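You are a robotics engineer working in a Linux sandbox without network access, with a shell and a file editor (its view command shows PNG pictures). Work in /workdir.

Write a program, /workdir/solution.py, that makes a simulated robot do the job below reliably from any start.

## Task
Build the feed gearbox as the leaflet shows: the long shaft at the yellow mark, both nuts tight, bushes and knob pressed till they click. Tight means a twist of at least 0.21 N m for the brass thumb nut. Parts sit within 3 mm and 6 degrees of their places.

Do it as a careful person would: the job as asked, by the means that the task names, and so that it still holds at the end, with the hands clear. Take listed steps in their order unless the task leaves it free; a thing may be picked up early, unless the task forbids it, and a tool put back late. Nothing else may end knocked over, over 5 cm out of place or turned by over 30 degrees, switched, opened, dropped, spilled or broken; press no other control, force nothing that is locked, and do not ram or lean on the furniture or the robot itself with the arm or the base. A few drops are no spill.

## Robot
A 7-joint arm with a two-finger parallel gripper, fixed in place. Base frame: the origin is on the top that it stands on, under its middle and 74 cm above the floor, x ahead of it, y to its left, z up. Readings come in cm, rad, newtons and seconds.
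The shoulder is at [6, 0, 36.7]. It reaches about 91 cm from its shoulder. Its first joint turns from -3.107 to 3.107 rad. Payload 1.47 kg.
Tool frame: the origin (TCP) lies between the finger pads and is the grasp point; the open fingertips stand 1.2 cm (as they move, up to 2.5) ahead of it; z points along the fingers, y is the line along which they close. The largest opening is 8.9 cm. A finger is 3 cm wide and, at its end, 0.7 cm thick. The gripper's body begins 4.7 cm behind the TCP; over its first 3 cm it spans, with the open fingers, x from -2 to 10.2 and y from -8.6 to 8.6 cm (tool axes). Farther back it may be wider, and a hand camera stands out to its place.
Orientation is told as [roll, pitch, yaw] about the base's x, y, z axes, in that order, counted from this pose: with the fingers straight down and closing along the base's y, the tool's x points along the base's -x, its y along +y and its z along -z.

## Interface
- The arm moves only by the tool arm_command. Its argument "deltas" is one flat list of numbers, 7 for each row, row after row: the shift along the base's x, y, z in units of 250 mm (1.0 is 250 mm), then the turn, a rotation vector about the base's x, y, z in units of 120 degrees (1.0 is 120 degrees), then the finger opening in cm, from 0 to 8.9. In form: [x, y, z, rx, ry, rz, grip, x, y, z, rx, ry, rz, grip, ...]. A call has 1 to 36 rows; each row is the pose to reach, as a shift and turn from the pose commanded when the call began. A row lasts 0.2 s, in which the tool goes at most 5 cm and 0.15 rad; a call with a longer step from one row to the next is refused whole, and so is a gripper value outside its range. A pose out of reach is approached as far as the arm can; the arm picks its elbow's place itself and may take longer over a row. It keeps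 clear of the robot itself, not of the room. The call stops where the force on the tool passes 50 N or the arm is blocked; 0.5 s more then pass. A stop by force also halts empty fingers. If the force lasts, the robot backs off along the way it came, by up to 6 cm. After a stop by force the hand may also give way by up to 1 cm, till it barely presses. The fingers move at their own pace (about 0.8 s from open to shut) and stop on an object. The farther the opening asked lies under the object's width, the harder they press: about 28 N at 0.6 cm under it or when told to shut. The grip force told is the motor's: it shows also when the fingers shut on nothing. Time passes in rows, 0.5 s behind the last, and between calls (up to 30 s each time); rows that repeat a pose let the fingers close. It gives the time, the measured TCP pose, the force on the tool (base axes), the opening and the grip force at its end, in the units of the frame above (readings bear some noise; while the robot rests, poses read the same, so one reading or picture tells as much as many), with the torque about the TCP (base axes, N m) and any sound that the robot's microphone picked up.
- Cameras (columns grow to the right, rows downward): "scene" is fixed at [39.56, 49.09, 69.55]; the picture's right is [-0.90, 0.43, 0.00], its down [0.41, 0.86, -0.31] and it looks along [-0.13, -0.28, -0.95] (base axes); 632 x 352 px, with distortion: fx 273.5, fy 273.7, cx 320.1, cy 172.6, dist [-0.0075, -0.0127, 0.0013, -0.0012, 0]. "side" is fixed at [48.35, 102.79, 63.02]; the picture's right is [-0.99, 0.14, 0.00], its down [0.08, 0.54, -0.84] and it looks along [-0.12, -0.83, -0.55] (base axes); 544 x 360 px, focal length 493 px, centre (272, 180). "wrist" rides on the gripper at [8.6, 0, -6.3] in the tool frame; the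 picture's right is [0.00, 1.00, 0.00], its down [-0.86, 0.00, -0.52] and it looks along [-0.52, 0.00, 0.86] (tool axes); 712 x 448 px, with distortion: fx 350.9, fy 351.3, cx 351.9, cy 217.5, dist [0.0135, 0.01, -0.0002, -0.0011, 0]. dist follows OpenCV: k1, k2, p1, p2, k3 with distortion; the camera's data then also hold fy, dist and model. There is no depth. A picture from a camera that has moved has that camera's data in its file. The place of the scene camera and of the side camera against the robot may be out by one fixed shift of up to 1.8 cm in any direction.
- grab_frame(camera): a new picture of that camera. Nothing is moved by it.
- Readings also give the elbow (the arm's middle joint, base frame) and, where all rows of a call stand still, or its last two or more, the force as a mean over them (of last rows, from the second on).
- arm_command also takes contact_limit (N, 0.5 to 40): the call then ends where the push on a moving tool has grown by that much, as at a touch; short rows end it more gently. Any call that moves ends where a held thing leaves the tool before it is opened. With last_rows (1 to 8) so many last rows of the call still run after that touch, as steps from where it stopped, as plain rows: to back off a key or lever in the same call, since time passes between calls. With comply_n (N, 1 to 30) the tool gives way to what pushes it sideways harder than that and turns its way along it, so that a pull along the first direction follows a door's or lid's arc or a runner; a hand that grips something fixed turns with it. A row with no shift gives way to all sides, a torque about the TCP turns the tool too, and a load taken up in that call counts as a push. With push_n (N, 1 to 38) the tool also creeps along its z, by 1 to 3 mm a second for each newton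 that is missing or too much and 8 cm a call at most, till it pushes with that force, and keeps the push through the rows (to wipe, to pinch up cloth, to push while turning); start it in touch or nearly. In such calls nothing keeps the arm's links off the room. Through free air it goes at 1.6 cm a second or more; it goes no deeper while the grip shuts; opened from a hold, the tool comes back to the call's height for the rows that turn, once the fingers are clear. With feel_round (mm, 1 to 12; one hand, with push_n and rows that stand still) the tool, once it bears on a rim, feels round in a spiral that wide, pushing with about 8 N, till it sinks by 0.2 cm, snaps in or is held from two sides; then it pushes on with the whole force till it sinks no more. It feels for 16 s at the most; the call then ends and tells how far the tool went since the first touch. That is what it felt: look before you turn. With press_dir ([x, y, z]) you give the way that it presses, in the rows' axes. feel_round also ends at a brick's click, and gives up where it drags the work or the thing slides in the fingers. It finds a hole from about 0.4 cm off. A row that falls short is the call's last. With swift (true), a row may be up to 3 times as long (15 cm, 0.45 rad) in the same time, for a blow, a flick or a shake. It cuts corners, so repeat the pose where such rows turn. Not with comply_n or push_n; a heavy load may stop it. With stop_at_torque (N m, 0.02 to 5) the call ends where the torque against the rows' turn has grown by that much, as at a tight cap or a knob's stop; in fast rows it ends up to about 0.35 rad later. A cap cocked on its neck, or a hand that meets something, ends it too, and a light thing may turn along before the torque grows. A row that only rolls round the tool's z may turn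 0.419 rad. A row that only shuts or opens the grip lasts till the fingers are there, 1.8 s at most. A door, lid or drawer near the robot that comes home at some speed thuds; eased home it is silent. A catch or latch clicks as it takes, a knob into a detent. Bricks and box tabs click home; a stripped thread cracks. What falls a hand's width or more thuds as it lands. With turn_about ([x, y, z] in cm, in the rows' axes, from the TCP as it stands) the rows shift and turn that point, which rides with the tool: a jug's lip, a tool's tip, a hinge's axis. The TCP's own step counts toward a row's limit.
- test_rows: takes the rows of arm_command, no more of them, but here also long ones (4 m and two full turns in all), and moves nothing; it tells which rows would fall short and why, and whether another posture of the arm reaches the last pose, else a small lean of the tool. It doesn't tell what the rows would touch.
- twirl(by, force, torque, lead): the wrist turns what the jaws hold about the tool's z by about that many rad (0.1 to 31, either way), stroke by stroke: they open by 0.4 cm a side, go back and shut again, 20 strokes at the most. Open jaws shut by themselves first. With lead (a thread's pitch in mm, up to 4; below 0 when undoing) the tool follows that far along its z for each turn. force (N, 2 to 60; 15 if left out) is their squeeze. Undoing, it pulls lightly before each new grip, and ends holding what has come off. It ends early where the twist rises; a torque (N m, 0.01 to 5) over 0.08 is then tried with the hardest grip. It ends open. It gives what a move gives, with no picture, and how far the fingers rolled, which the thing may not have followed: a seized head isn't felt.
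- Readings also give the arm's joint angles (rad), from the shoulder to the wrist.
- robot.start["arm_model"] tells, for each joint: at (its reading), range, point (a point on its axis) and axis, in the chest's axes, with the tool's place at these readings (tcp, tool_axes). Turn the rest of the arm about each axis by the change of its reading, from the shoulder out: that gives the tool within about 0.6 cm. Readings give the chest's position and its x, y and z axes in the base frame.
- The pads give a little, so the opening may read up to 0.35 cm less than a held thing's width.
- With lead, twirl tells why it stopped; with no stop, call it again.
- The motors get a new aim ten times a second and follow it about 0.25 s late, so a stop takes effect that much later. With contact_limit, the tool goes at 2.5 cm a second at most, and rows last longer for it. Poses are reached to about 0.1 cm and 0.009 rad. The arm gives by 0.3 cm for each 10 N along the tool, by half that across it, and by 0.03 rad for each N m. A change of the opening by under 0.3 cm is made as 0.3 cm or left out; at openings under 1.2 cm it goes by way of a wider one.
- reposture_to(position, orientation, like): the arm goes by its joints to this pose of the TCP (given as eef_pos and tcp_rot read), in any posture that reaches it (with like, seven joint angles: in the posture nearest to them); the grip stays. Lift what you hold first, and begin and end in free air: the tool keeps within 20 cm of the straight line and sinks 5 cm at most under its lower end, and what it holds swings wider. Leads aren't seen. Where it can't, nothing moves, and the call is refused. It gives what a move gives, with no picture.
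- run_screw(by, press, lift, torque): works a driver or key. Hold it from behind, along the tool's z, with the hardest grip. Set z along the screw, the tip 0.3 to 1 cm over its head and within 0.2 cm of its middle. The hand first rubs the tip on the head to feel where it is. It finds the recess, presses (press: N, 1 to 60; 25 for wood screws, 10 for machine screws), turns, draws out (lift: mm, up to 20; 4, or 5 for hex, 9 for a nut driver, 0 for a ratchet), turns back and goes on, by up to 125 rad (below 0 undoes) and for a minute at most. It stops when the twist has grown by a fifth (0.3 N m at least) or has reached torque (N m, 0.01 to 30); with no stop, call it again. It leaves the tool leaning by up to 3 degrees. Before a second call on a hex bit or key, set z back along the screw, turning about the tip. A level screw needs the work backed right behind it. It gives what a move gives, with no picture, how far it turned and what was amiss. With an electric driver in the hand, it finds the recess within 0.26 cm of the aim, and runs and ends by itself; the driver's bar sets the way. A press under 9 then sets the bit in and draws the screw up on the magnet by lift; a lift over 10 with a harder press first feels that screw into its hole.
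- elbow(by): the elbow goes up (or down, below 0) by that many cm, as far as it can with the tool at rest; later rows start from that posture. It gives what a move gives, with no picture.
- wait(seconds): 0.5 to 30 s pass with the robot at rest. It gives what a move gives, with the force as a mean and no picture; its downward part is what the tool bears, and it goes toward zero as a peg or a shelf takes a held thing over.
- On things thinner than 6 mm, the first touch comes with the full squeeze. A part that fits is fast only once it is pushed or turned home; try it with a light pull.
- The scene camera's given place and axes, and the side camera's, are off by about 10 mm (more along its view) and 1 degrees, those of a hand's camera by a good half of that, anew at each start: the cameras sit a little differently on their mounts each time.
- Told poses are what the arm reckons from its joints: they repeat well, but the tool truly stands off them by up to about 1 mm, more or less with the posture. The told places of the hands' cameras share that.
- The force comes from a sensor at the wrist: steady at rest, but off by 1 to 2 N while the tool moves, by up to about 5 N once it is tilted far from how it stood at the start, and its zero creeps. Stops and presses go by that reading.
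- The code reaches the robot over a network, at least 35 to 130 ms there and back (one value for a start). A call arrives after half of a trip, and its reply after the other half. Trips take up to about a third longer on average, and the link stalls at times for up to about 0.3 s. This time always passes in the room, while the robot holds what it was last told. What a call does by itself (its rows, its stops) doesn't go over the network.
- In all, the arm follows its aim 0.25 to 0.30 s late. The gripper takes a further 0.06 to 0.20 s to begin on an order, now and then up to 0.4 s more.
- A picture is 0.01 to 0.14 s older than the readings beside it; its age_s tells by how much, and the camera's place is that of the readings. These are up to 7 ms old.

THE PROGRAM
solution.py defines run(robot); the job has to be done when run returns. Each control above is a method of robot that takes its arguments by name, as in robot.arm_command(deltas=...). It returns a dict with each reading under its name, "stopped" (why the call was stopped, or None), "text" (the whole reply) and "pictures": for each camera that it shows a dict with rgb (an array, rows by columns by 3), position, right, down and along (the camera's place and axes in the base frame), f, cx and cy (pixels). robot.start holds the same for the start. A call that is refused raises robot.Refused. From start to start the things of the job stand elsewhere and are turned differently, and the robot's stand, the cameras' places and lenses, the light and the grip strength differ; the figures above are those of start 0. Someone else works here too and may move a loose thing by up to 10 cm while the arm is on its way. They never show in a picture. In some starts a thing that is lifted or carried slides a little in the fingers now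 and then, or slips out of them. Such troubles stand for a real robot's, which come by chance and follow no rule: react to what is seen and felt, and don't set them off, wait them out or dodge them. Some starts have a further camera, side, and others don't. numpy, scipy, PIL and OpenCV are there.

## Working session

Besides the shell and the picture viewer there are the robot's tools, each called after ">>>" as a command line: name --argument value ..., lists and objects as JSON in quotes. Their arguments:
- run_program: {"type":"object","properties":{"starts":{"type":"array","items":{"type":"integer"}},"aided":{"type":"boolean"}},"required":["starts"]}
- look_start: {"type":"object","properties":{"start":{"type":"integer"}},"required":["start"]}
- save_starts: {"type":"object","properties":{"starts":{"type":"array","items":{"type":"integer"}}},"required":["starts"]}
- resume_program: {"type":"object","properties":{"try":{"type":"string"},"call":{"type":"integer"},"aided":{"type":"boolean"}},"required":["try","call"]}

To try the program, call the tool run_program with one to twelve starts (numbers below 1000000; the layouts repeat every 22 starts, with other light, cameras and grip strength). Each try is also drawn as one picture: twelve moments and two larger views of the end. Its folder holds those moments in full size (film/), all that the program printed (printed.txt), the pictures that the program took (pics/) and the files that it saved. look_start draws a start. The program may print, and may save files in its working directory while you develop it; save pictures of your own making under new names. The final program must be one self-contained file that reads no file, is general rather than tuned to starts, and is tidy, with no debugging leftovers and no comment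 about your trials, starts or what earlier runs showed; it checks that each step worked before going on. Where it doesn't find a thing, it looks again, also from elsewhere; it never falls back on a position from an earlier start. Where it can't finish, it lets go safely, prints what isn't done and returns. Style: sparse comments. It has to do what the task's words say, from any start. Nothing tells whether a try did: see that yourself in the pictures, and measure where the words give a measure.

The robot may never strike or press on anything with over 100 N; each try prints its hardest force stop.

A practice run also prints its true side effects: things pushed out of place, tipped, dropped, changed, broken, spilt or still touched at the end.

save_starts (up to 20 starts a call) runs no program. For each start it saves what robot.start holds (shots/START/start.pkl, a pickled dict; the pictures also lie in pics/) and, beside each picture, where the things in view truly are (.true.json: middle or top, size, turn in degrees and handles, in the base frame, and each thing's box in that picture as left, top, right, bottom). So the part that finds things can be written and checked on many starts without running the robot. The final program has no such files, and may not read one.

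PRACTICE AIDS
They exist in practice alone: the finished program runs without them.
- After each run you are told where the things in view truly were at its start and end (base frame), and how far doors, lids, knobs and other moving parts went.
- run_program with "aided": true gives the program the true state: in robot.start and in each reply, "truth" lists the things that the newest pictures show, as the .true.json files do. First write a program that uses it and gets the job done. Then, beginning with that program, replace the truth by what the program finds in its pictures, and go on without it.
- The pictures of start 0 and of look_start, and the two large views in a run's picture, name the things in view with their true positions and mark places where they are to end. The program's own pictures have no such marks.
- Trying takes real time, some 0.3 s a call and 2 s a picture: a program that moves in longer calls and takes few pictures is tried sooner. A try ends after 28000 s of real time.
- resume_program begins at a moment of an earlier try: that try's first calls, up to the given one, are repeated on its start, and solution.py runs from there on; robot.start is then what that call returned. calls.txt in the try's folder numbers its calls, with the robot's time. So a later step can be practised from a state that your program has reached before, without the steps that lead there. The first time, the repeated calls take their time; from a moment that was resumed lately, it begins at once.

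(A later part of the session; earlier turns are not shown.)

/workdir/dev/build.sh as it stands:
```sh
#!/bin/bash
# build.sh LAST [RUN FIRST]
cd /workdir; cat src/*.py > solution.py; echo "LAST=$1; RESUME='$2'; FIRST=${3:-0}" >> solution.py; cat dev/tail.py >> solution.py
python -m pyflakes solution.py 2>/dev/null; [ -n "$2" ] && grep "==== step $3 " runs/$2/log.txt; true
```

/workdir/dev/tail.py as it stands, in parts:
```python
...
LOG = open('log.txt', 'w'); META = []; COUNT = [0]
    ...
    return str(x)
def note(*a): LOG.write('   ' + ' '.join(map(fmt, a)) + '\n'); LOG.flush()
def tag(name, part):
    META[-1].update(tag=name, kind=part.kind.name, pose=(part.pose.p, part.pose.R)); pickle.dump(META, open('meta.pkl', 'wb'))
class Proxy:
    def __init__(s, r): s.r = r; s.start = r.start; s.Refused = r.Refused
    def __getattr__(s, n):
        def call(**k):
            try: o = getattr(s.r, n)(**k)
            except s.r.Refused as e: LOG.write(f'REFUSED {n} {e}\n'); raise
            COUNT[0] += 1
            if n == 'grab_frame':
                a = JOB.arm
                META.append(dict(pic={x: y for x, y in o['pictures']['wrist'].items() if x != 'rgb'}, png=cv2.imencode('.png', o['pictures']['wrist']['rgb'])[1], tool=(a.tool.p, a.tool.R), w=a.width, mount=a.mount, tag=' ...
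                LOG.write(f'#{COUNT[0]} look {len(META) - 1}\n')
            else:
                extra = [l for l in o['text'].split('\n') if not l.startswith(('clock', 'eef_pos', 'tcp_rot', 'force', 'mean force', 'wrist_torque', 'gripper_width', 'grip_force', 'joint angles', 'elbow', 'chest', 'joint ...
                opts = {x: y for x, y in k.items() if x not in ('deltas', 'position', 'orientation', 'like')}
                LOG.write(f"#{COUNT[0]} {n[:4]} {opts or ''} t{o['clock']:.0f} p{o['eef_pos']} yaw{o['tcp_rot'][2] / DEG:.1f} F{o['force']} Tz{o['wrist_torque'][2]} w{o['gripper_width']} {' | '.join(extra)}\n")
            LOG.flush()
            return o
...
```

```bash
cd /workdir; sed -e 's/the force on the tool changed by as much.*/TOUCH/' runs/010_start0/log.txt | grep -v ' look ' | cut -c1-200
```

```text
==== step 0 bush after call 39
#40 repo  t51 p[45.59, 21.74, 15.65] yaw-151.2 F[0.4, -0.5, -0.1] Tz0.02 w8.87 
#41 arm_  t52 p[45.61, 21.73, 15.68] yaw-151.3 F[0.3, -0.6, -0.2] Tz0.02 w8.87 
   refit bush [0.015, 0.01, 0.0] 0.00 0.88
   grasp bush [49.1, 23.26, 4.14] 140.00 0.00 3.50
#43 repo  t74 p[49.05, 23.29, 16.63] yaw140.1 F[-0.2, 0.0, 0.1] Tz-0.01 w8.87 
#44 arm_  t76 p[49.06, 23.24, 16.61] yaw140.1 F[-0.2, -0.1, 0.1] Tz-0.01 w3.49 
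   refit bush [-0.02, 0.005, 0.0] 0.00 0.82
#46 arm_ {'contact_limit': 6} t81 p[49.06, 23.23, 6.01] yaw140.1 F[0.1, -0.3, 0.1] Tz-0.02 w3.49 
   refit bush [0.005, -0.06, 0.0] 0.00 0.73
#48 arm_  t82 p[49.06, 23.23, 6.02] yaw140.1 F[0.1, -0.3, -0.1] Tz-0.02 w3.49 
#49 arm_ {'contact_limit': 4} t84 p[49.07, 23.23, 4.15] yaw140.1 F[0.0, -0.3, 0.1] Tz-0.01 w3.49 
#50 arm_  t86 p[49.08, 23.24, 4.16] yaw140.1 F[-0.2, -0.2, 0.4] Tz-0.01 w2.4 
#52 arm_  t87 p[49.08, 23.18, 6.02] yaw140.1 F[0.0, 0.1, -0.3] Tz-0.01 w2.4 
#53 arm_  t89 p[49.07, 23.23, 16.63] yaw140.1 F[0.1, -0.1, -0.5] Tz-0.01 w2.4 
#54 repo  t91 p[43.0, 25.39, 16.63] yaw-145.1 F[0.1, 0.1, -0.2] Tz-0.01 w2.4 
#55 arm_  t92 p[43.02, 25.39, 16.63] yaw-145.1 F[0.0, 0.0, -0.3] Tz-0.01 w2.4 
#57 arm_ {'contact_limit': 8} t97 p[43.01, 25.33, 7.19] yaw-145.1 F[0.0, 0.0, -0.1] Tz-0.01 w2.4 
   sink 3.10 3.05 [3.97, -0.03] [0.0, 0.0, -0.1]
#59 arm_ {'contact_limit': 5} t99 p[43.03, 25.31, 6.64] yaw-145.1 F[0.2, -0.4, -0.1] Tz-0.01 w2.4 stopped in row 6: TOUCH
   sink 0.77 2.50 [3.97, -0.06] [0.2, -0.4, -0.1]
#60 arm_  t100 p[43.01, 25.31, 6.74] yaw-145.1 F[0.0, 0.1, 0.3] Tz-0.01 w3.08 
#61 arm_  t102 p[43.02, 25.37, 8.15] yaw-145.1 F[0.0, 0.1, -0.3] Tz-0.01 w3.08 
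#62 arm_  t103 p[42.99, 25.35, 15.07] yaw-145.1 F[-0.2, -0.4, -0.3] Tz-0.02 w3.08 
#63 arm_  t105 p[42.98, 25.35, 15.06] yaw-145.1 F[-0.1, -0.4, -0.2] Tz-0.02 w0.0 
#64 repo  t106 p[42.7, 25.09, 14.99] yaw-135.0 F[0.1, 0.0, 0.1] Tz-0.02 w0.0 
#65 arm_ {'contact_limit': 8} t110 p[42.71, 25.11, 7.02] yaw-135.1 F[0.0, -0.1, 0.1] Tz-0.01 w0.0 
#66 arm_ {'contact_limit': 3} t112 p[42.7, 25.16, 5.88] yaw-135.1 F[-0.2, -0.4, 0.6] Tz-0.01 w0.0 stopped in row 10: TOUCH
#67 arm_ {'push_n': 15} t114 p[42.73, 25.19, 5.85] yaw-135.1 F[-5.4, -3.9, 15.3] Tz-0.03 w0.0 
   press 15 3.38 [-5.4, -3.9, 15.3] False
#68 arm_ {'push_n': 25} t116 p[42.77, 25.22, 5.75] yaw-135.1 F[-8.6, -6.4, 25.1] Tz0.0 w0.0 heard: snap
   press 25 3.28 [-8.6, -6.4, 25.1] True
#69 arm_  t117 p[42.61, 25.09, 13.97] yaw-135.1 F[-0.2, -0.1, -0.4] Tz-0.01 w0.0 
==== step 1 bush after call 70
#71 repo  t119 p[54.75, 36.2, 15.69] yaw-143.6 F[-0.1, -0.8, -0.4] Tz0.02 w0.0 
#72 arm_  t120 p[54.7, 36.19, 15.71] yaw-143.5 F[0.1, -0.3, -0.2] Tz-0.01 w0.0 
   refit bush [0.015, -0.04, 0.0] 0.00 0.84
   grasp bush [57.64, 38.28, 4.14] -170.00 0.00 3.50
#74 repo  t126 p[57.65, 38.26, 16.62] yaw-170.3 F[0.1, -0.2, 0.1] Tz-0.01 w0.0 
#75 arm_  t128 p[57.65, 38.26, 16.61] yaw-170.2 F[0.1, -0.2, 0.1] Tz-0.01 w3.49 
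   refit bush [0.005, 0.01, 0.0] 0.00 0.76
#77 arm_ {'contact_limit': 6} t133 p[57.62, 38.28, 6.0] yaw-170.2 F[0.0, -0.2, 0.2] Tz-0.01 w3.49 
   refit bush [0.025, -0.02, 0.0] 0.00 0.67
#79 arm_  t134 p[57.61, 38.28, 6.0] yaw-170.2 F[0.1, -0.3, 0.2] Tz-0.02 w3.49 
#80 arm_ {'contact_limit': 4} t136 p[57.68, 38.26, 4.13] yaw-170.2 F[0.0, -0.3, 0.2] Tz-0.01 w3.49 
#81 arm_  t138 p[57.67, 38.26, 4.13] yaw-170.2 F[0.0, -0.3, 0.3] Tz-0.01 w2.36 
#83 arm_  t139 p[57.67, 38.3, 5.99] yaw-170.2 F[0.4, 0.1, -0.6] Tz-0.02 w2.36 
#84 arm_  t141 p[57.67, 38.26, 16.67] yaw-170.2 F[0.2, -0.3, -0.6] Tz-0.02 w2.36 
#85 repo  t143 p[39.81, 22.27, 16.61] yaw-139.9 F[0.1, 0.0, -0.3] Tz-0.01 w2.36 
#86 arm_  t144 p[39.84, 22.29, 16.59] yaw-140.0 F[0.1, 0.1, -0.2] Tz0.0 w2.36 
#88 arm_ {'contact_limit': 8} t149 p[39.86, 22.26, 7.25] yaw-140.0 F[0.2, -0.1, -0.1] Tz-0.01 w2.36 
   sink 3.10 3.11 [-0.048, -0.029] [0.2, -0.1, -0.1]
#90 arm_ {'contact_limit': 5} t152 p[39.92, 22.3, 5.25] yaw-140.0 F[-0.5, -0.4, 0.8] Tz-0.01 w2.36 stopped in row 13: TOUCH
   sink 0.77 1.11 [0.015, -0.043] [-0.5, -0.4, 0.8]
#91 arm_  t153 p[39.93, 22.29, 5.24] yaw-140.0 F[-0.3, -0.1, 0.2] Tz-0.01 w3.08 
#92 arm_  t154 p[39.88, 22.26, 6.73] yaw-140.0 F[0.2, 0.1, 0.1] Tz-0.02 w3.08 
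#93 arm_  t156 p[39.86, 22.25, 14.97] yaw-140.0 F[-0.1, 0.0, 0.0] Tz-0.02 w3.08 
#94 arm_  t158 p[39.86, 22.24, 14.96] yaw-140.0 F[0.1, 0.1, 0.0] Tz-0.02 w0.0 
#95 repo  t159 p[39.87, 22.27, 14.95] yaw-135.0 F[0.4, 0.1, 0.0] Tz-0.01 w0.0 
#96 arm_ {'contact_limit': 8} t163 p[39.87, 22.32, 7.02] yaw-135.1 F[0.1, -0.3, 0.2] Tz-0.01 w0.0 
#97 arm_ {'contact_limit': 3} t165 p[39.86, 22.34, 5.86] yaw-135.1 F[0.2, 0.0, 0.4] Tz0.0 w0.0 stopped in row 10: TOUCH
#98 arm_ {'push_n': 15} t167 p[39.89, 22.35, 5.84] yaw-135.1 F[-4.2, -3.1, 13.5] Tz0.0 w0.0 
   press 15 3.37 [-4.2, -3.1, 13.5] False
#99 arm_ {'push_n': 25} t168 p[39.93, 22.36, 5.75] yaw-135.1 F[-8.4, -6.1, 26.2] Tz-0.02 w0.0 heard: snap
   press 25 3.28 [-8.4, -6.1, 26.2] True
#100 arm_  t170 p[39.8, 22.25, 13.99] yaw-135.1 F[0.3, 0.0, 0.2] Tz-0.02 w0.0 
==== step 2 bush after call 101
#102 repo  t172 p[65.93, 44.12, 15.68] yaw-143.5 F[0.6, -0.7, 0.1] Tz0.05 w0.0 
#103 arm_  t173 p[65.92, 44.09, 15.71] yaw-143.5 F[0.6, -0.6, 0.0] Tz0.04 w0.0 
   refit bush [0.0, 0.0, 0.0] 0.00 0.84
   grasp bush [68.56, 46.09, 4.24] -150.00 24.00 3.50
#105 repo  t177 p[68.56, 46.12, 16.68] yaw-149.9 F[0.0, -0.3, -0.5] Tz-0.01 w0.0 
#106 arm_  t179 p[68.56, 46.1, 16.76] yaw-149.9 F[0.2, -0.2, -0.1] Tz0.0 w3.49 
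   refit bush [-0.025, -0.035, 0.0] 0.00 0.81
#108 arm_ {'contact_limit': 6} t184 p[68.56, 46.05, 6.12] yaw-149.9 F[0.1, -0.2, -0.2] Tz-0.01 w3.49 
   refit bush [0.03, 0.005, 0.0] 0.00 0.72
#110 arm_  t185 p[68.55, 46.05, 6.12] yaw-149.9 F[0.2, -0.3, -0.1] Tz0.0 w3.49 
#111 arm_ {'contact_limit': 4} t187 p[68.53, 46.04, 4.18] yaw-149.9 F[-0.1, -0.4, 0.2] Tz0.0 w3.49 
#112 arm_  t189 p[68.55, 46.07, 4.32] yaw-149.9 F[-0.2, -0.3, 2.4] Tz-0.02 w2.4 
#114 arm_  t190 p[68.56, 46.06, 6.08] yaw-149.9 F[0.0, -0.5, -0.5] Tz0.01 w2.4 
#115 arm_  t192 p[68.58, 46.04, 16.74] yaw-149.9 F[0.4, -0.4, -0.3] Tz0.01 w2.4 
#116 repo  t195 p[47.42, 11.47, 16.76] yaw-165.3 F[1.4, -2.0, -0.1] Tz0.06 w2.4 
#117 arm_  t196 p[47.17, 12.03, 16.6] yaw-164.1 F[-2.8, 4.6, -1.3] Tz-0.14 w2.4 
#119 arm_ {'contact_limit': 8} t201 p[47.32, 11.62, 5.25] yaw-164.9 F[0.1, 0.0, -0.3] Tz-0.02 w2.4 
   sink 1.00 1.01 [-2.04, -12.99] [0.1, 0.0, -0.3]
#120 arm_ {'contact_limit': 3} t204 p[47.39, 11.63, 4.35] yaw-164.9 F[0.3, 0.1, 0.9] Tz-0.02 w2.4 stopped in row 9: TOUCH
   sink -0.30 0.11 [-1.99, -13.03] [0.3, 0.1, 0.9]
#121 arm_  t205 p[47.39, 11.63, 4.34] yaw-164.9 F[0.3, 0.1, 0.6] Tz-0.03 w3.13 
#122 arm_  t206 p[47.36, 11.64, 5.79] yaw-164.9 F[0.3, -0.4, 0.0] Tz0.0 w3.13 
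#123 arm_  t208 p[47.36, 11.55, 14.99] yaw-164.9 F[0.5, -0.2, 0.1] Tz0.0 w3.13 
#124 repo  t209 p[44.19, 10.73, 15.71] yaw-164.4 F[0.0, -0.1, 0.0] Tz-0.02 w3.13 
#125 arm_  t210 p[44.2, 10.73, 15.71] yaw-164.3 F[0.1, 0.0, 0.2] Tz-0.02 w3.13 
   refit bush [0.045, 0.05, 0.0] 0.00 0.84
   grasp bush [47.7, 11.76, 4.14] -160.00 0.00 3.50
#127 repo  t217 p[47.72, 11.76, 16.6] yaw-160.0 F[-0.3, -0.3, 0.0] Tz-0.01 w3.13 
#128 arm_  t218 p[47.73, 11.77, 16.69] yaw-160.0 F[-0.3, -0.1, 0.0] Tz-0.01 w3.52 
   refit bush [-0.015, -0.01, 0.0] 0.00 0.77
#130 arm_ {'contact_limit': 6} t223 p[47.68, 11.76, 6.02] yaw-160.0 F[0.0, 0.0, 0.6] Tz-0.02 w3.52 
   refit bush [0.015, -0.025, 0.0] 0.00 0.66
#132 arm_  t224 p[47.68, 11.76, 6.03] yaw-160.0 F[0.2, 0.0, 0.6] Tz-0.01 w3.52 
#133 arm_ {'contact_limit': 4} t226 p[47.71, 11.73, 4.12] yaw-160.0 F[0.4, -0.2, 0.4] Tz-0.01 w3.52 
#134 arm_  t228 p[47.7, 11.73, 4.11] yaw-160.0 F[0.3, -0.3, 0.4] Tz-0.01 w2.4 
#136 arm_  t229 p[47.67, 11.72, 6.01] yaw-160.0 F[0.2, -0.3, -0.4] Tz-0.01 w2.4 
#137 arm_  t231 p[47.68, 11.67, 16.7] yaw-160.0 F[0.2, -0.3, -0.4] Tz-0.01 w2.4 
#138 repo  t234 p[37.12, 19.44, 16.62] yaw-145.2 F[0.1, -0.3, -0.3] Tz-0.01 w2.4 
#139 arm_  t236 p[37.03, 19.5, 16.61] yaw-145.2 F[-0.4, -0.1, -0.5] Tz-0.01 w2.4 
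#141 arm_ {'contact_limit': 8} t240 p[37.07, 19.49, 7.24] yaw-145.2 F[0.2, -0.1, -0.1] Tz-0.01 w2.4 
   sink 3.10 3.10 [-3.98, -0.02] [0.2, -0.1, -0.1]
#143 arm_ {'contact_limit': 5} t243 p[37.08, 19.45, 5.23] yaw-145.2 F[-0.1, -0.1, 0.8] Tz-0.02 w2.4 stopped in row 13: TOUCH
   sink 0.77 1.09 [-4.0, -0.06] [-0.1, -0.1, 0.8]
#144 arm_  t245 p[37.08, 19.45, 5.23] yaw-145.2 F[0.2, -0.1, 0.3] Tz-0.01 w3.13 
#145 arm_  t246 p[37.04, 19.41, 6.68] yaw-145.2 F[0.3, -0.1, 0.0] Tz-0.01 w3.13 
#146 arm_  t248 p[37.05, 19.4, 14.98] yaw-145.1 F[0.3, -0.1, 0.3] Tz-0.01 w3.13 
#147 arm_  t249 p[37.06, 19.4, 14.97] yaw-145.1 F[0.2, -0.2, 0.2] Tz-0.02 w0.0 
#148 repo  t250 p[37.08, 19.5, 14.97] yaw-135.1 F[0.1, 0.0, 0.2] Tz-0.01 w0.0 
#149 arm_ {'contact_limit': 8} t254 p[37.07, 19.49, 7.04] yaw-135.1 F[0.0, 0.0, 0.3] Tz-0.02 w0.0 
#150 arm_ {'contact_limit': 3} t257 p[37.05, 19.47, 5.86] yaw-135.1 F[0.2, -0.2, 0.8] Tz-0.01 w0.0 stopped in row 10: TOUCH
#151 arm_ {'push_n': 15} t258 p[37.05, 19.48, 5.84] yaw-135.1 F[-3.7, -2.8, 14.6] Tz-0.01 w0.0 
   press 15 3.37 [-3.7, -2.8, 14.6] False
#152 arm_ {'push_n': 25} t260 p[37.06, 19.49, 5.74] yaw-135.1 F[-5.5, -4.2, 21.0] Tz0.0 w0.0 heard: snap
   press 25 3.27 [-5.5, -4.2, 21.0] True
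#153 arm_  t262 p[36.95, 19.43, 14.13] yaw-135.1 F[0.3, -0.2, 0.2] Tz-0.02 w0.0 
==== step 3 long shaft after call 154
#155 repo  t263 p[59.02, 31.44, 23.01] yaw-149.1 F[0.4, -0.1, 0.3] Tz0.0 w0.0 
#156 arm_  t264 p[59.02, 31.46, 23.03] yaw-149.1 F[0.5, -0.6, 0.2] Tz0.04 w0.0 
   shaft itself [0.04, -0.045, -0.0] 0.53
   refit long shaft [-0.015, -0.005, 0.0] -0.13 0.85
   grasp long shaft [62.1, 33.31, 6.33] -165.17 0.00 2.20
#158 repo  t266 p[62.13, 33.27, 18.21] yaw-165.3 F[0.2, -0.2, 0.2] Tz-0.01 w0.0 
#159 arm_  t268 p[62.13, 33.28, 18.22] yaw-165.3 F[0.3, -0.2, 0.3] Tz-0.01 w2.19 
   shaft itself [0.165, 0.02, -0.0] 0.46
   refit long shaft [0.035, -0.01, 0.0] 0.04 0.74
#161 arm_ {'contact_limit': 6} t271 p[62.1, 33.28, 13.32] yaw-165.3 F[0.1, -0.4, 0.2] Tz-0.01 w2.19 
   shaft itself [-0.01, -0.015, -0.0] 0.42
   refit long shaft [-0.015, -0.02, 0.0] -0.04 0.73
#163 arm_  t272 p[62.11, 33.28, 13.35] yaw-165.3 F[0.1, -0.4, 0.1] Tz-0.01 w2.19 
#164 arm_ {'contact_limit': 4} t276 p[62.08, 33.28, 6.37] yaw-165.3 F[0.2, 0.0, 0.4] Tz-0.01 w2.19 
#165 arm_  t278 p[62.08, 33.27, 6.37] yaw-165.3 F[0.2, -0.3, 0.7] Tz-0.01 w1.12 
#167 arm_  t280 p[62.1, 33.27, 13.33] yaw-165.3 F[0.1, -0.2, -0.4] Tz-0.02 w1.12 
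#168 arm_  t282 p[62.11, 33.28, 18.3] yaw-165.3 F[0.2, 0.0, -0.5] Tz-0.01 w1.12 
#169 repo  t284 p[42.7, 25.12, 18.25] yaw-150.1 F[0.5, 0.4, -0.3] Tz-0.01 w1.12 
#170 arm_  t285 p[42.7, 25.12, 18.22] yaw-150.2 F[0.3, 0.0, -0.1] Tz-0.01 w1.12 
#172 arm_ {'contact_limit': 8} t289 p[42.7, 25.14, 9.6] yaw-150.2 F[0.1, -0.4, -0.1] Tz0.0 w1.12 
   sink 3.84 3.87 [4.01, -0.0] [0.1, -0.4, -0.1]
#174 arm_ {'contact_limit': 5} t293 p[42.69, 25.1, 6.75] yaw-150.2 F[-0.1, -0.9, 0.2] Tz-0.01 w1.12 stopped in row 16: TOUCH
   sink 0.84 1.02 [3.96, -0.02] [-0.1, -0.9, 0.2]
#175 arm_  t294 p[42.68, 25.1, 6.75] yaw-150.2 F[0.3, -0.2, 0.2] Tz-0.01 w1.84 
#176 arm_  t296 p[42.71, 25.07, 8.28] yaw-150.2 F[0.5, -0.2, 0.0] Tz-0.01 w1.84 
#177 arm_  t297 p[42.64, 25.09, 14.96] yaw-150.2 F[0.2, -0.3, 0.0] Tz-0.01 w1.84 
==== step 4 short shaft after call 178
#179 repo  t299 p[55.6, 28.15, 20.94] yaw-150.6 F[0.7, -0.2, 0.4] Tz0.01 w1.84 
#180 arm_  t300 p[55.6, 28.09, 20.91] yaw-150.3 F[0.4, -0.5, 0.2] Tz0.02 w1.84 
   shaft itself [0.025, -0.07, -0.0] 0.48
   refit short shaft [0.023, 0.022, 0.0] 0.22 0.82
   grasp short shaft [58.74, 29.92, 6.33] -164.95 0.00 2.20
#182 repo  t302 p[58.78, 29.91, 18.23] yaw-165.1 F[0.2, 0.0, 0.2] Tz-0.01 w1.84 
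#183 arm_  t303 p[58.79, 29.91, 18.23] yaw-165.1 F[0.1, 0.0, 0.1] Tz-0.01 w2.24 
   shaft itself [0.0, 0.005, -0.0] 0.41
   refit short shaft [-0.003, -0.007, 0.0] -0.04 0.78
#185 arm_ {'contact_limit': 6} t307 p[58.73, 29.91, 11.28] yaw-165.1 F[0.3, 0.1, 0.5] Tz-0.01 w2.24 
   shaft itself [0.21, 0.0, -0.0] 0.41
   refit short shaft [0.022, 0.018, 0.0] -0.31 0.75
#187 arm_  t308 p[58.73, 29.9, 11.26] yaw-165.1 F[0.3, 0.2, 0.5] Tz0.0 w2.24 
#188 arm_ {'contact_limit': 4} t311 p[58.73, 29.91, 6.33] yaw-165.1 F[0.4, -0.3, 0.3] Tz-0.01 w2.24 
#189 arm_  t313 p[58.73, 29.91, 6.34] yaw-165.1 F[0.3, -0.7, 0.6] Tz-0.01 w1.09 
#191 arm_  t315 p[58.76, 29.94, 11.23] yaw-165.1 F[-0.1, 0.0, -0.4] Tz-0.01 w1.09 
#192 arm_  t316 p[58.79, 29.96, 18.31] yaw-165.1 F[-0.3, -0.1, -0.1] Tz-0.02 w1.09 
#193 repo  t318 p[39.87, 22.31, 18.25] yaw-150.1 F[0.0, 0.0, -0.6] Tz-0.01 w1.09 
#194 arm_  t319 p[39.9, 22.33, 18.25] yaw-150.1 F[0.0, 0.1, -0.2] Tz-0.01 w1.09 
#196 arm_ {'contact_limit': 8} t324 p[39.87, 22.3, 9.58] yaw-150.1 F[0.3, 0.1, 0.0] Tz0.0 w1.09 
   sink 3.84 3.85 [-0.009, 0.003] [0.3, 0.1, 0.0]
#198 arm_ {'contact_limit': 5} t328 p[39.85, 22.28, 6.73] yaw-150.1 F[0.4, 0.3, 0.5] Tz-0.01 w1.09 stopped in row 16: TOUCH
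   sink 0.84 1.00 [-0.038, 0.003] [0.4, 0.3, 0.5]
#199 arm_  t329 p[39.85, 22.28, 6.73] yaw-150.1 F[0.3, 0.3, 0.2] Tz-0.01 w1.8 
#200 arm_  t330 p[39.87, 22.28, 8.23] yaw-150.1 F[0.2, -0.2, 0.2] Tz-0.02 w1.8 
#201 arm_  t332 p[39.84, 22.28, 15.04] yaw-150.1 F[0.2, -0.2, 0.0] Tz-0.01 w1.8 
==== step 5 short shaft after call 202
#203 repo  t334 p[62.5, 34.8, 20.9] yaw-148.4 F[0.4, -0.3, 0.0] Tz0.01 w1.8 
#204 arm_  t336 p[62.5, 34.8, 20.9] yaw-148.4 F[0.3, -0.5, -0.1] Tz0.03 w1.8 
   shaft itself [0.005, -0.025, -0.0] 0.50
   refit short shaft [-0.051, 0.006, -0.0] 0.27 0.84
   grasp short shaft [65.53, 36.69, 6.33] -165.02 0.00 2.20
#206 repo  t338 p[65.59, 36.7, 18.24] yaw-165.1 F[0.4, -0.2, 0.8] Tz-0.01 w1.8 
#207 arm_  t339 p[65.53, 36.67, 18.29] yaw-165.1 F[0.0, -0.2, 0.3] Tz0.0 w2.19 
   shaft itself [0.01, -0.015, 0.0] 0.43
   refit short shaft [-0.027, -0.003, 0.0] -0.04 0.82
#209 arm_ {'contact_limit': 6} t343 p[65.46, 36.68, 11.25] yaw-165.1 F[0.0, -0.3, 0.3] Tz0.0 w2.19 
   shaft itself [-0.01, 0.0, -0.0] 0.43
   refit short shaft [0.01, -0.015, 0.0] -0.09 0.71
#211 arm_  t344 p[65.47, 36.68, 11.27] yaw-165.1 F[0.1, -0.2, 0.3] Tz0.0 w2.19 
#212 arm_ {'contact_limit': 4} t348 p[65.5, 36.65, 6.35] yaw-165.1 F[0.2, -0.1, 0.2] Tz-0.01 w2.19 
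#213 arm_  t349 p[65.5, 36.66, 6.36] yaw-165.1 F[0.1, 0.0, 0.4] Tz-0.01 w1.09 
#215 arm_  t351 p[65.51, 36.66, 11.25] yaw-165.1 F[-0.2, -0.2, -0.5] Tz-0.01 w1.09 
#216 arm_  t353 p[65.52, 36.65, 18.28] yaw-165.1 F[0.2, -0.1, -0.4] Tz-0.02 w1.09 
#217 repo  t355 p[37.02, 19.45, 18.23] yaw-149.8 F[0.2, -0.3, -0.2] Tz-0.01 w1.09 
#218 arm_  t356 p[37.06, 19.47, 18.25] yaw-149.9 F[0.2, -0.1, -0.3] Tz-0.01 w1.09 
#220 arm_ {'contact_limit': 8} t361 p[37.03, 19.46, 9.6] yaw-149.9 F[0.3, -0.3, -0.3] Tz0.0 w1.09 
   sink 3.84 3.87 [-4.04, 0.01] [0.3, -0.3, -0.3]
#222 arm_ {'contact_limit': 5} t365 p[37.05, 19.45, 6.75] yaw-149.9 F[0.0, -0.6, 0.4] Tz0.0 w1.09 stopped in row 16: TOUCH
   sink 0.84 1.02 [-4.04, -0.01] [0.0, -0.6, 0.4]
#223 arm_  t366 p[37.05, 19.45, 6.75] yaw-149.9 F[0.1, -0.4, 0.1] Tz-0.01 w1.8 
#224 arm_  t367 p[37.0, 19.44, 8.2] yaw-149.9 F[0.0, -0.6, 0.0] Tz-0.01 w1.8 
#225 arm_  t369 p[36.97, 19.42, 15.04] yaw-149.8 F[0.1, -0.3, -0.1] Tz-0.01 w1.8 
==== step 6 small gear after call 226
#227 repo  t372 p[27.22, 15.27, 15.06] yaw-77.4 F[0.5, -0.5, -0.1] Tz0.03 w1.8 
#228 arm_  t373 p[27.23, 15.28, 15.06] yaw-77.5 F[0.5, -0.5, -0.2] Tz0.03 w1.8 
   refit small gear [0.005, 0.0, 0.0] -0.23 0.48
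   hex [0.48, 0.456] 2.81
   grasp small gear [26.45, 18.8, 2.89] -42.19 0.00 4.45
#230 repo  t376 p[26.44, 18.81, 15.38] yaw-42.0 F[0.1, 0.0, 0.0] Tz-0.01 w1.8 
#231 arm_  t378 p[26.44, 18.81, 15.38] yaw-42.0 F[0.2, -0.3, 0.0] Tz-0.01 w4.4 
   refit small gear [-0.01, 0.01, 0.0] -0.47 0.48
#233 arm_ {'contact_limit': 6} t383 p[26.43, 18.76, 5.23] yaw-42.7 F[0.3, -0.3, 0.2] Tz-0.01 w4.4 
   refit small gear [0.015, -0.03, 0.0] 0.70 0.52
#235 arm_  t384 p[26.47, 18.72, 5.22] yaw-42.0 F[0.1, -0.2, 0.4] Tz-0.01 w4.4 
#236 arm_ {'contact_limit': 4} t386 p[26.5, 18.79, 2.9] yaw-42.0 F[0.2, -0.3, 0.3] Tz-0.01 w4.4 
#237 arm_  t388 p[26.49, 18.78, 2.9] yaw-42.0 F[0.0, -0.4, 0.4] Tz-0.01 w3.37 
#239 arm_  t389 p[26.49, 18.77, 5.31] yaw-42.0 F[0.1, -0.3, -0.7] Tz-0.02 w3.37 
#240 arm_  t391 p[26.44, 18.75, 15.41] yaw-42.0 F[0.3, 0.0, -0.4] Tz-0.01 w3.37 
#241 repo  t394 p[42.66, 25.11, 15.35] yaw-165.1 F[0.6, -0.5, -0.9] Tz-0.01 w3.37 
#242 arm_  t396 p[42.68, 25.12, 15.4] yaw-165.0 F[0.5, -0.3, -0.6] Tz-0.01 w3.37 
#244 arm_  t397 p[42.68, 25.12, 15.4] yaw-165.0 F[0.6, -0.4, -0.8] Tz0.0 w3.37 
   turn 0.00
#245 arm_ {'contact_limit': 8} t398 p[42.68, 25.14, 13.58] yaw-165.0 F[0.0, -0.2, -0.5] Tz-0.01 w3.37 
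   sink 10.64 10.69 [3.99, 0.02] [0.0, -0.2, -0.5]
#247 arm_ {'contact_limit': 5} t405 p[42.7, 25.13, 7.54] yaw-165.0 F[0.6, -0.4, -0.3] Tz-0.01 w3.37 
   sink 4.64 4.65 [4.0, -0.0] [0.6, -0.4, -0.3]
#248 arm_  t406 p[42.69, 25.13, 7.54] yaw-165.0 F[0.5, -0.5, -0.2] Tz-0.01 w3.37 
#249 arm_ {'contact_limit': 5} t409 p[42.74, 25.15, 6.21] yaw-165.0 F[0.4, -0.6, 0.8] Tz-0.01 w3.37 stopped in row 9: TOUCH
   sink 3.04 3.32 [4.04, -0.02] [0.4, -0.6, 0.8]
#250 arm_  t410 p[42.74, 25.15, 6.21] yaw-165.0 F[0.4, -0.5, 0.5] Tz-0.01 w4.08 
#251 arm_  t411 p[42.8, 25.17, 7.68] yaw-165.0 F[0.3, -0.1, 0.2] Tz-0.01 w4.08 
#252 arm_  t413 p[42.72, 25.12, 15.01] yaw-165.0 F[0.1, -0.3, 0.1] Tz-0.01 w4.08 
==== step 7 spacer after call 253
#254 repo  t414 p[42.7, 25.12, 21.06] yaw-165.0 F[0.3, -0.4, 0.3] Tz-0.02 w4.08 
#255 repo  t416 p[41.06, 17.71, 15.02] yaw-153.2 F[0.5, 0.2, 0.2] Tz-0.01 w4.08 
#256 arm_  t417 p[41.09, 17.69, 15.04] yaw-153.2 F[0.7, -0.2, 0.2] Tz0.02 w4.08 
   refit spacer [-0.005, 0.005, 0.0] 0.00 0.90
   grasp spacer [45.04, 18.73, 3.06] 140.00 16.00 3.10
#258 repo  t449 p[45.04, 18.69, 15.54] yaw140.1 F[0.3, -0.5, -0.2] Tz0.0 w4.08 
#259 arm_  t451 p[45.04, 18.69, 15.54] yaw140.1 F[0.2, -0.5, -0.2] Tz-0.01 w3.08 
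   refit spacer [0.005, -0.03, 0.0] 0.00 0.82
#261 arm_ {'contact_limit': 6} t456 p[45.05, 18.68, 5.47] yaw140.1 F[0.4, -0.6, 0.2] Tz0.0 w3.08 
   refit spacer [-0.045, 0.03, 0.0] 0.00 0.80
#263 arm_  t457 p[44.95, 18.75, 5.47] yaw140.1 F[0.4, -0.4, 0.0] Tz0.01 w3.08 
#264 arm_ {'contact_limit': 4} t459 p[44.99, 18.78, 3.04] yaw140.1 F[0.3, -0.2, -0.1] Tz0.01 w3.08 
#265 arm_  t461 p[44.99, 18.77, 3.05] yaw140.1 F[0.4, -0.2, 0.2] Tz0.01 w2.01 
#267 arm_  t462 p[44.96, 18.71, 5.52] yaw140.1 F[0.5, -0.3, -0.5] Tz0.0 w2.01 
#268 arm_  t464 p[44.92, 18.67, 15.57] yaw140.1 F[0.2, -0.3, -0.8] Tz-0.01 w2.01 
#269 repo  t466 p[37.81, 20.05, 15.56] yaw-145.1 F[0.2, 0.0, 0.0] Tz-0.01 w2.01 
#270 arm_  t467 p[37.84, 20.07, 15.56] yaw-145.2 F[0.2, -0.2, 0.1] Tz-0.02 w2.01 
#272 arm_ {'contact_limit': 8} t470 p[37.84, 20.05, 11.58] yaw-145.2 F[-0.2, 0.0, 0.4] Tz0.0 w2.01 
   sink 8.54 8.52 [-3.99, 0.01] [-0.2, 0.0, 0.4]
#274 arm_ {'contact_limit': 5} t476 p[37.82, 19.98, 6.35] yaw-145.2 F[-0.1, 0.1, 0.7] Tz-0.01 w2.01 stopped in row 29: TOUCH
   sink 3.04 3.29 [-4.06, -0.03] [-0.1, 0.1, 0.7]
#275 arm_  t478 p[37.82, 19.98, 6.34] yaw-145.2 F[0.0, 0.0, 0.3] Tz-0.01 w2.69 
#276 arm_  t479 p[37.83, 19.99, 7.81] yaw-145.2 F[-0.1, -0.2, 0.4] Tz0.0 w2.69 
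#277 arm_  t481 p[37.78, 20.01, 15.0] yaw-145.2 F[0.1, 0.0, 0.2] Tz-0.01 w2.69 
==== step 8 large gear after call 278
#279 repo  t484 p[35.23, 5.28, 15.01] yaw-136.4 F[0.3, -0.5, 0.1] Tz0.03 w2.69 
#280 arm_  t485 p[35.25, 5.3, 15.01] yaw-136.3 F[0.3, -0.5, 0.2] Tz0.03 w2.69 
   refit large gear [0.01, -0.005, 0.0] 0.00 0.70
   hex [0.703, 0.711, 0.704, 0.701, 0.705, 0.711, 0.702, 0.703, 0.711, 0.699] 89.72
   grasp large gear [38.25, 7.87, 2.65] -171.28 0.00 6.45
#282 repo  t490 p[38.25, 7.81, 15.18] yaw-171.2 F[0.0, -0.4, 0.4] Tz-0.01 w2.69 
#283 arm_  t492 p[38.25, 7.81, 15.18] yaw-171.2 F[-0.1, -0.3, 0.3] Tz-0.01 w6.48 
   refit large gear [0.005, -0.015, 0.0] 0.14 0.74
#285 arm_ {'contact_limit': 6} t497 p[38.2, 7.87, 5.09] yaw-171.2 F[-0.1, 0.0, 0.1] Tz-0.01 w6.48 
   refit large gear [0.02, 0.015, 0.0] -0.14 0.69
#287 arm_  t498 p[38.19, 7.88, 5.1] yaw-171.2 F[-0.1, 0.1, 0.1] Tz-0.01 w6.48 
#288 arm_ {'contact_limit': 4} t500 p[38.23, 7.84, 2.66] yaw-171.2 F[0.0, -0.3, 0.4] Tz-0.01 w6.48 
#289 arm_  t502 p[38.24, 7.84, 2.66] yaw-171.2 F[-0.2, -0.2, 0.7] Tz-0.01 w5.41 
#291 arm_  t504 p[38.27, 7.82, 5.07] yaw-171.2 F[0.0, -0.3, -1.8] Tz-0.02 w5.41 
#292 arm_  t506 p[38.21, 7.83, 15.15] yaw-171.2 F[0.1, -0.2, -1.7] Tz-0.01 w5.41 
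#293 repo  t507 p[40.1, 22.59, 15.13] yaw-143.8 F[-0.1, -0.3, -1.6] Tz-0.01 w5.41 
#294 arm_  t508 p[40.2, 22.54, 15.16] yaw-144.0 F[0.0, -0.4, -1.5] Tz-0.01 w5.41 
#296 arm_  t509 p[40.19, 22.54, 15.14] yaw-141.1 F[0.3, -0.4, -1.5] Tz-0.02 w5.41 
   turn 3.00
#297 arm_ {'contact_limit': 8} t511 p[40.19, 22.53, 11.17] yaw-141.1 F[0.2, -0.2, -1.6] Tz-0.01 w5.41 
   sink 8.54 8.52 [-0.021, -0.029] [0.2, -0.2, -1.6]
#299 arm_ {'contact_limit': 5} t516 p[40.18, 22.53, 7.3] yaw-141.1 F[0.1, -0.3, -1.6] Tz0.0 w5.41 
   sink 4.64 4.65 [-0.028, -0.022] [0.1, -0.3, -1.6]
#300 arm_  t517 p[40.19, 22.51, 7.29] yaw-144.0 F[0.1, -0.2, -1.7] Tz0.0 w5.41 
#301 arm_ {'contact_limit': 5} t520 p[40.19, 22.53, 5.93] yaw-144.0 F[-1.2, -1.1, 3.4] Tz-0.01 w5.41 stopped in row 9: TOUCH
   sink 3.04 3.28 [-0.019, -0.009] [-1.2, -1.1, 3.4]
#302 arm_  t521 p[40.2, 22.53, 5.93] yaw-144.0 F[0.2, 0.1, 0.5] Tz0.01 w6.04 
#303 arm_  t522 p[40.22, 22.54, 7.46] yaw-144.0 F[0.2, -0.3, 0.2] Tz0.0 w6.04 
#304 arm_  t524 p[40.18, 22.56, 15.03] yaw-144.0 F[0.1, -0.3, 0.0] Tz0.0 w6.04 
==== step 9 spacer after call 305
```

View /workdir/runs/010_start0/film.png

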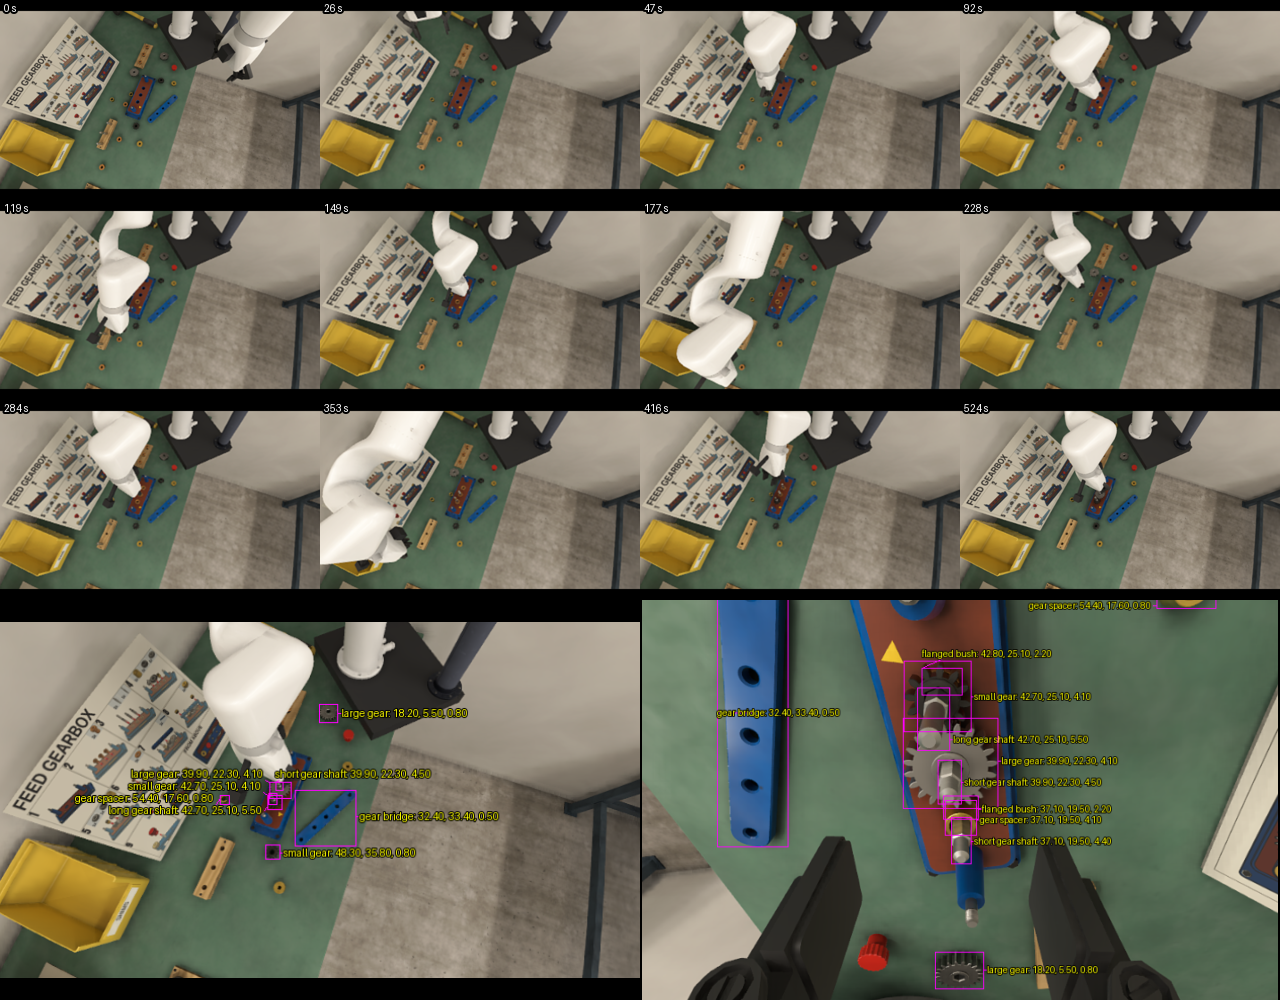

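```bash
cd /workdir; python - <<'E'
s=open('dev/tail.py').read()
s=s.replace("extra = [l for","extra = [l.replace('the force on the tool changed by as much as was asked', 'TOUCH').split('; the commanded')[0] for")
s=s.replace("w{o['gripper_width']} {","w{o['gripper_width']} q{np.round(o['joint angles'], 1).tolist() if n == 'reposture_to' or s.last == 'reposture_to' else ''} {")
s=s.replace("            LOG.flush()\n            return o","            LOG.flush(); s.last = n\n            return o").replace("s.Refused = r.Refused","s.Refused = r.Refused; s.last = ''")
open('dev/tail.py','w').write(s)
E
dev/build.sh 19 010_start0 9; tail -3 runs/010_start0/calls.txt
```

```text
==== step 9 spacer after call 305
303 522.2 s arm_command
304 523.8 s arm_command
305 523.8 s grab_frame
```

>>> resume_program --try "010_start0" --call 305

```text
start 0: the program ran to its end; ended at 902 s after 181 calls; force stops 0; side effects: shaft washer is still touched; picture: runs/011_start0/film.png
truly, at the start (base frame, cm): long gear shaft middle [62.2, 33.2, 5.1], turned -135.0 degrees; shaft washer middle [32.5, 3.5, 2.1], turned -135.0 degrees; short gear shaft middle [65.6, 36.6, 4.0], turned -135.0 degrees; shaft washer middle [28.6, -0.3, 2.1], turned -135.0 degrees; short gear shaft middle [58.8, 29.9, 4.0], turned -135.0 degrees; shaft washer middle [24.7, -4.2, 2.1], turned -135.0 degrees; small gear middle [26.5, 18.8, 0.8], turned -117.0 degrees; large gear middle [18.2, 5.5, 0.8], turned -172.0 degrees; small gear middle [48.3, 35.8, 0.8], turned 136.0 degrees; large gear middle [37.9, 7.8, 0.8], turned -36.0 degrees; gear spacer middle [44.4, 19.3, 0.8], turned -43.0 degrees; gear spacer middle [54.4, 17.6, 0.8], turned 134.0 degrees; gear bridge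 middle [32.4, 33.4, 0.5], turned -162.0 degrees; flanged bush middle [68.9, 46.2, 1.2], turned 105.0 degrees; flanged bush middle [57.7, 38.2, 1.2], turned -163.0 degrees; flanged bush middle [48.9, 23.5, 1.2], turned 72.0 degrees
truly, at the end (base frame, cm): long gear shaft middle [42.8, 25.1, 5.5], turned -120.0 degrees; shaft washer middle [42.8, 25.1, 6.7], turned -104.0 degrees; short gear shaft middle [37.1, 19.5, 4.5], turned -118.0 degrees; shaft washer middle [39.9, 22.3, 6.7], turned -105.0 degrees; short gear shaft middle [39.9, 22.3, 4.5], turned -127.0 degrees; shaft washer middle [48.5, 14.1, 0.2], turned -99.0 degrees; small gear middle [42.8, 25.1, 4.1], turned 120.0 degrees; large gear middle [37.1, 19.5, 5.7], turned -115.0 degrees; small gear middle [39.9, 22.3, 5.7], turned 117.0 degrees; large gear middle [39.9, 22.3, 4.1], turned -8.0 degrees; gear spacer middle [37.1, 19.5, 4.1], turned 32.0 degrees; gear spacer middle [42.8, 25.2, 5.7], turned 149.0 degrees; gear bridge middle [32.4, 33.4, 0.5], turned -162.0 degrees; flanged bush middle [37.1, 19.5, 2.2], turned 104.0 degrees; flanged bush middle [39.9, 22.3, 2.2], turned -133.0 degrees; flanged bush middle [42.8, 25.1, 2.2], turned 153.0 degrees
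Traceback (most recent call last):
  File "solution.py", line 1158, in run
    snapshot(i); JOB.do(STEPS[i])
                 ~~~~~~^^^^^^^^^^
  File "solution.py", line 1078, in do
    self.pick(part, step)
    ~~~~~~~~~^^^^^^^^^^^^
  File "solution.py", line 1010, in pick
    raise Trouble('missed')
<run_path>.Trouble: missed

cpu 118
```

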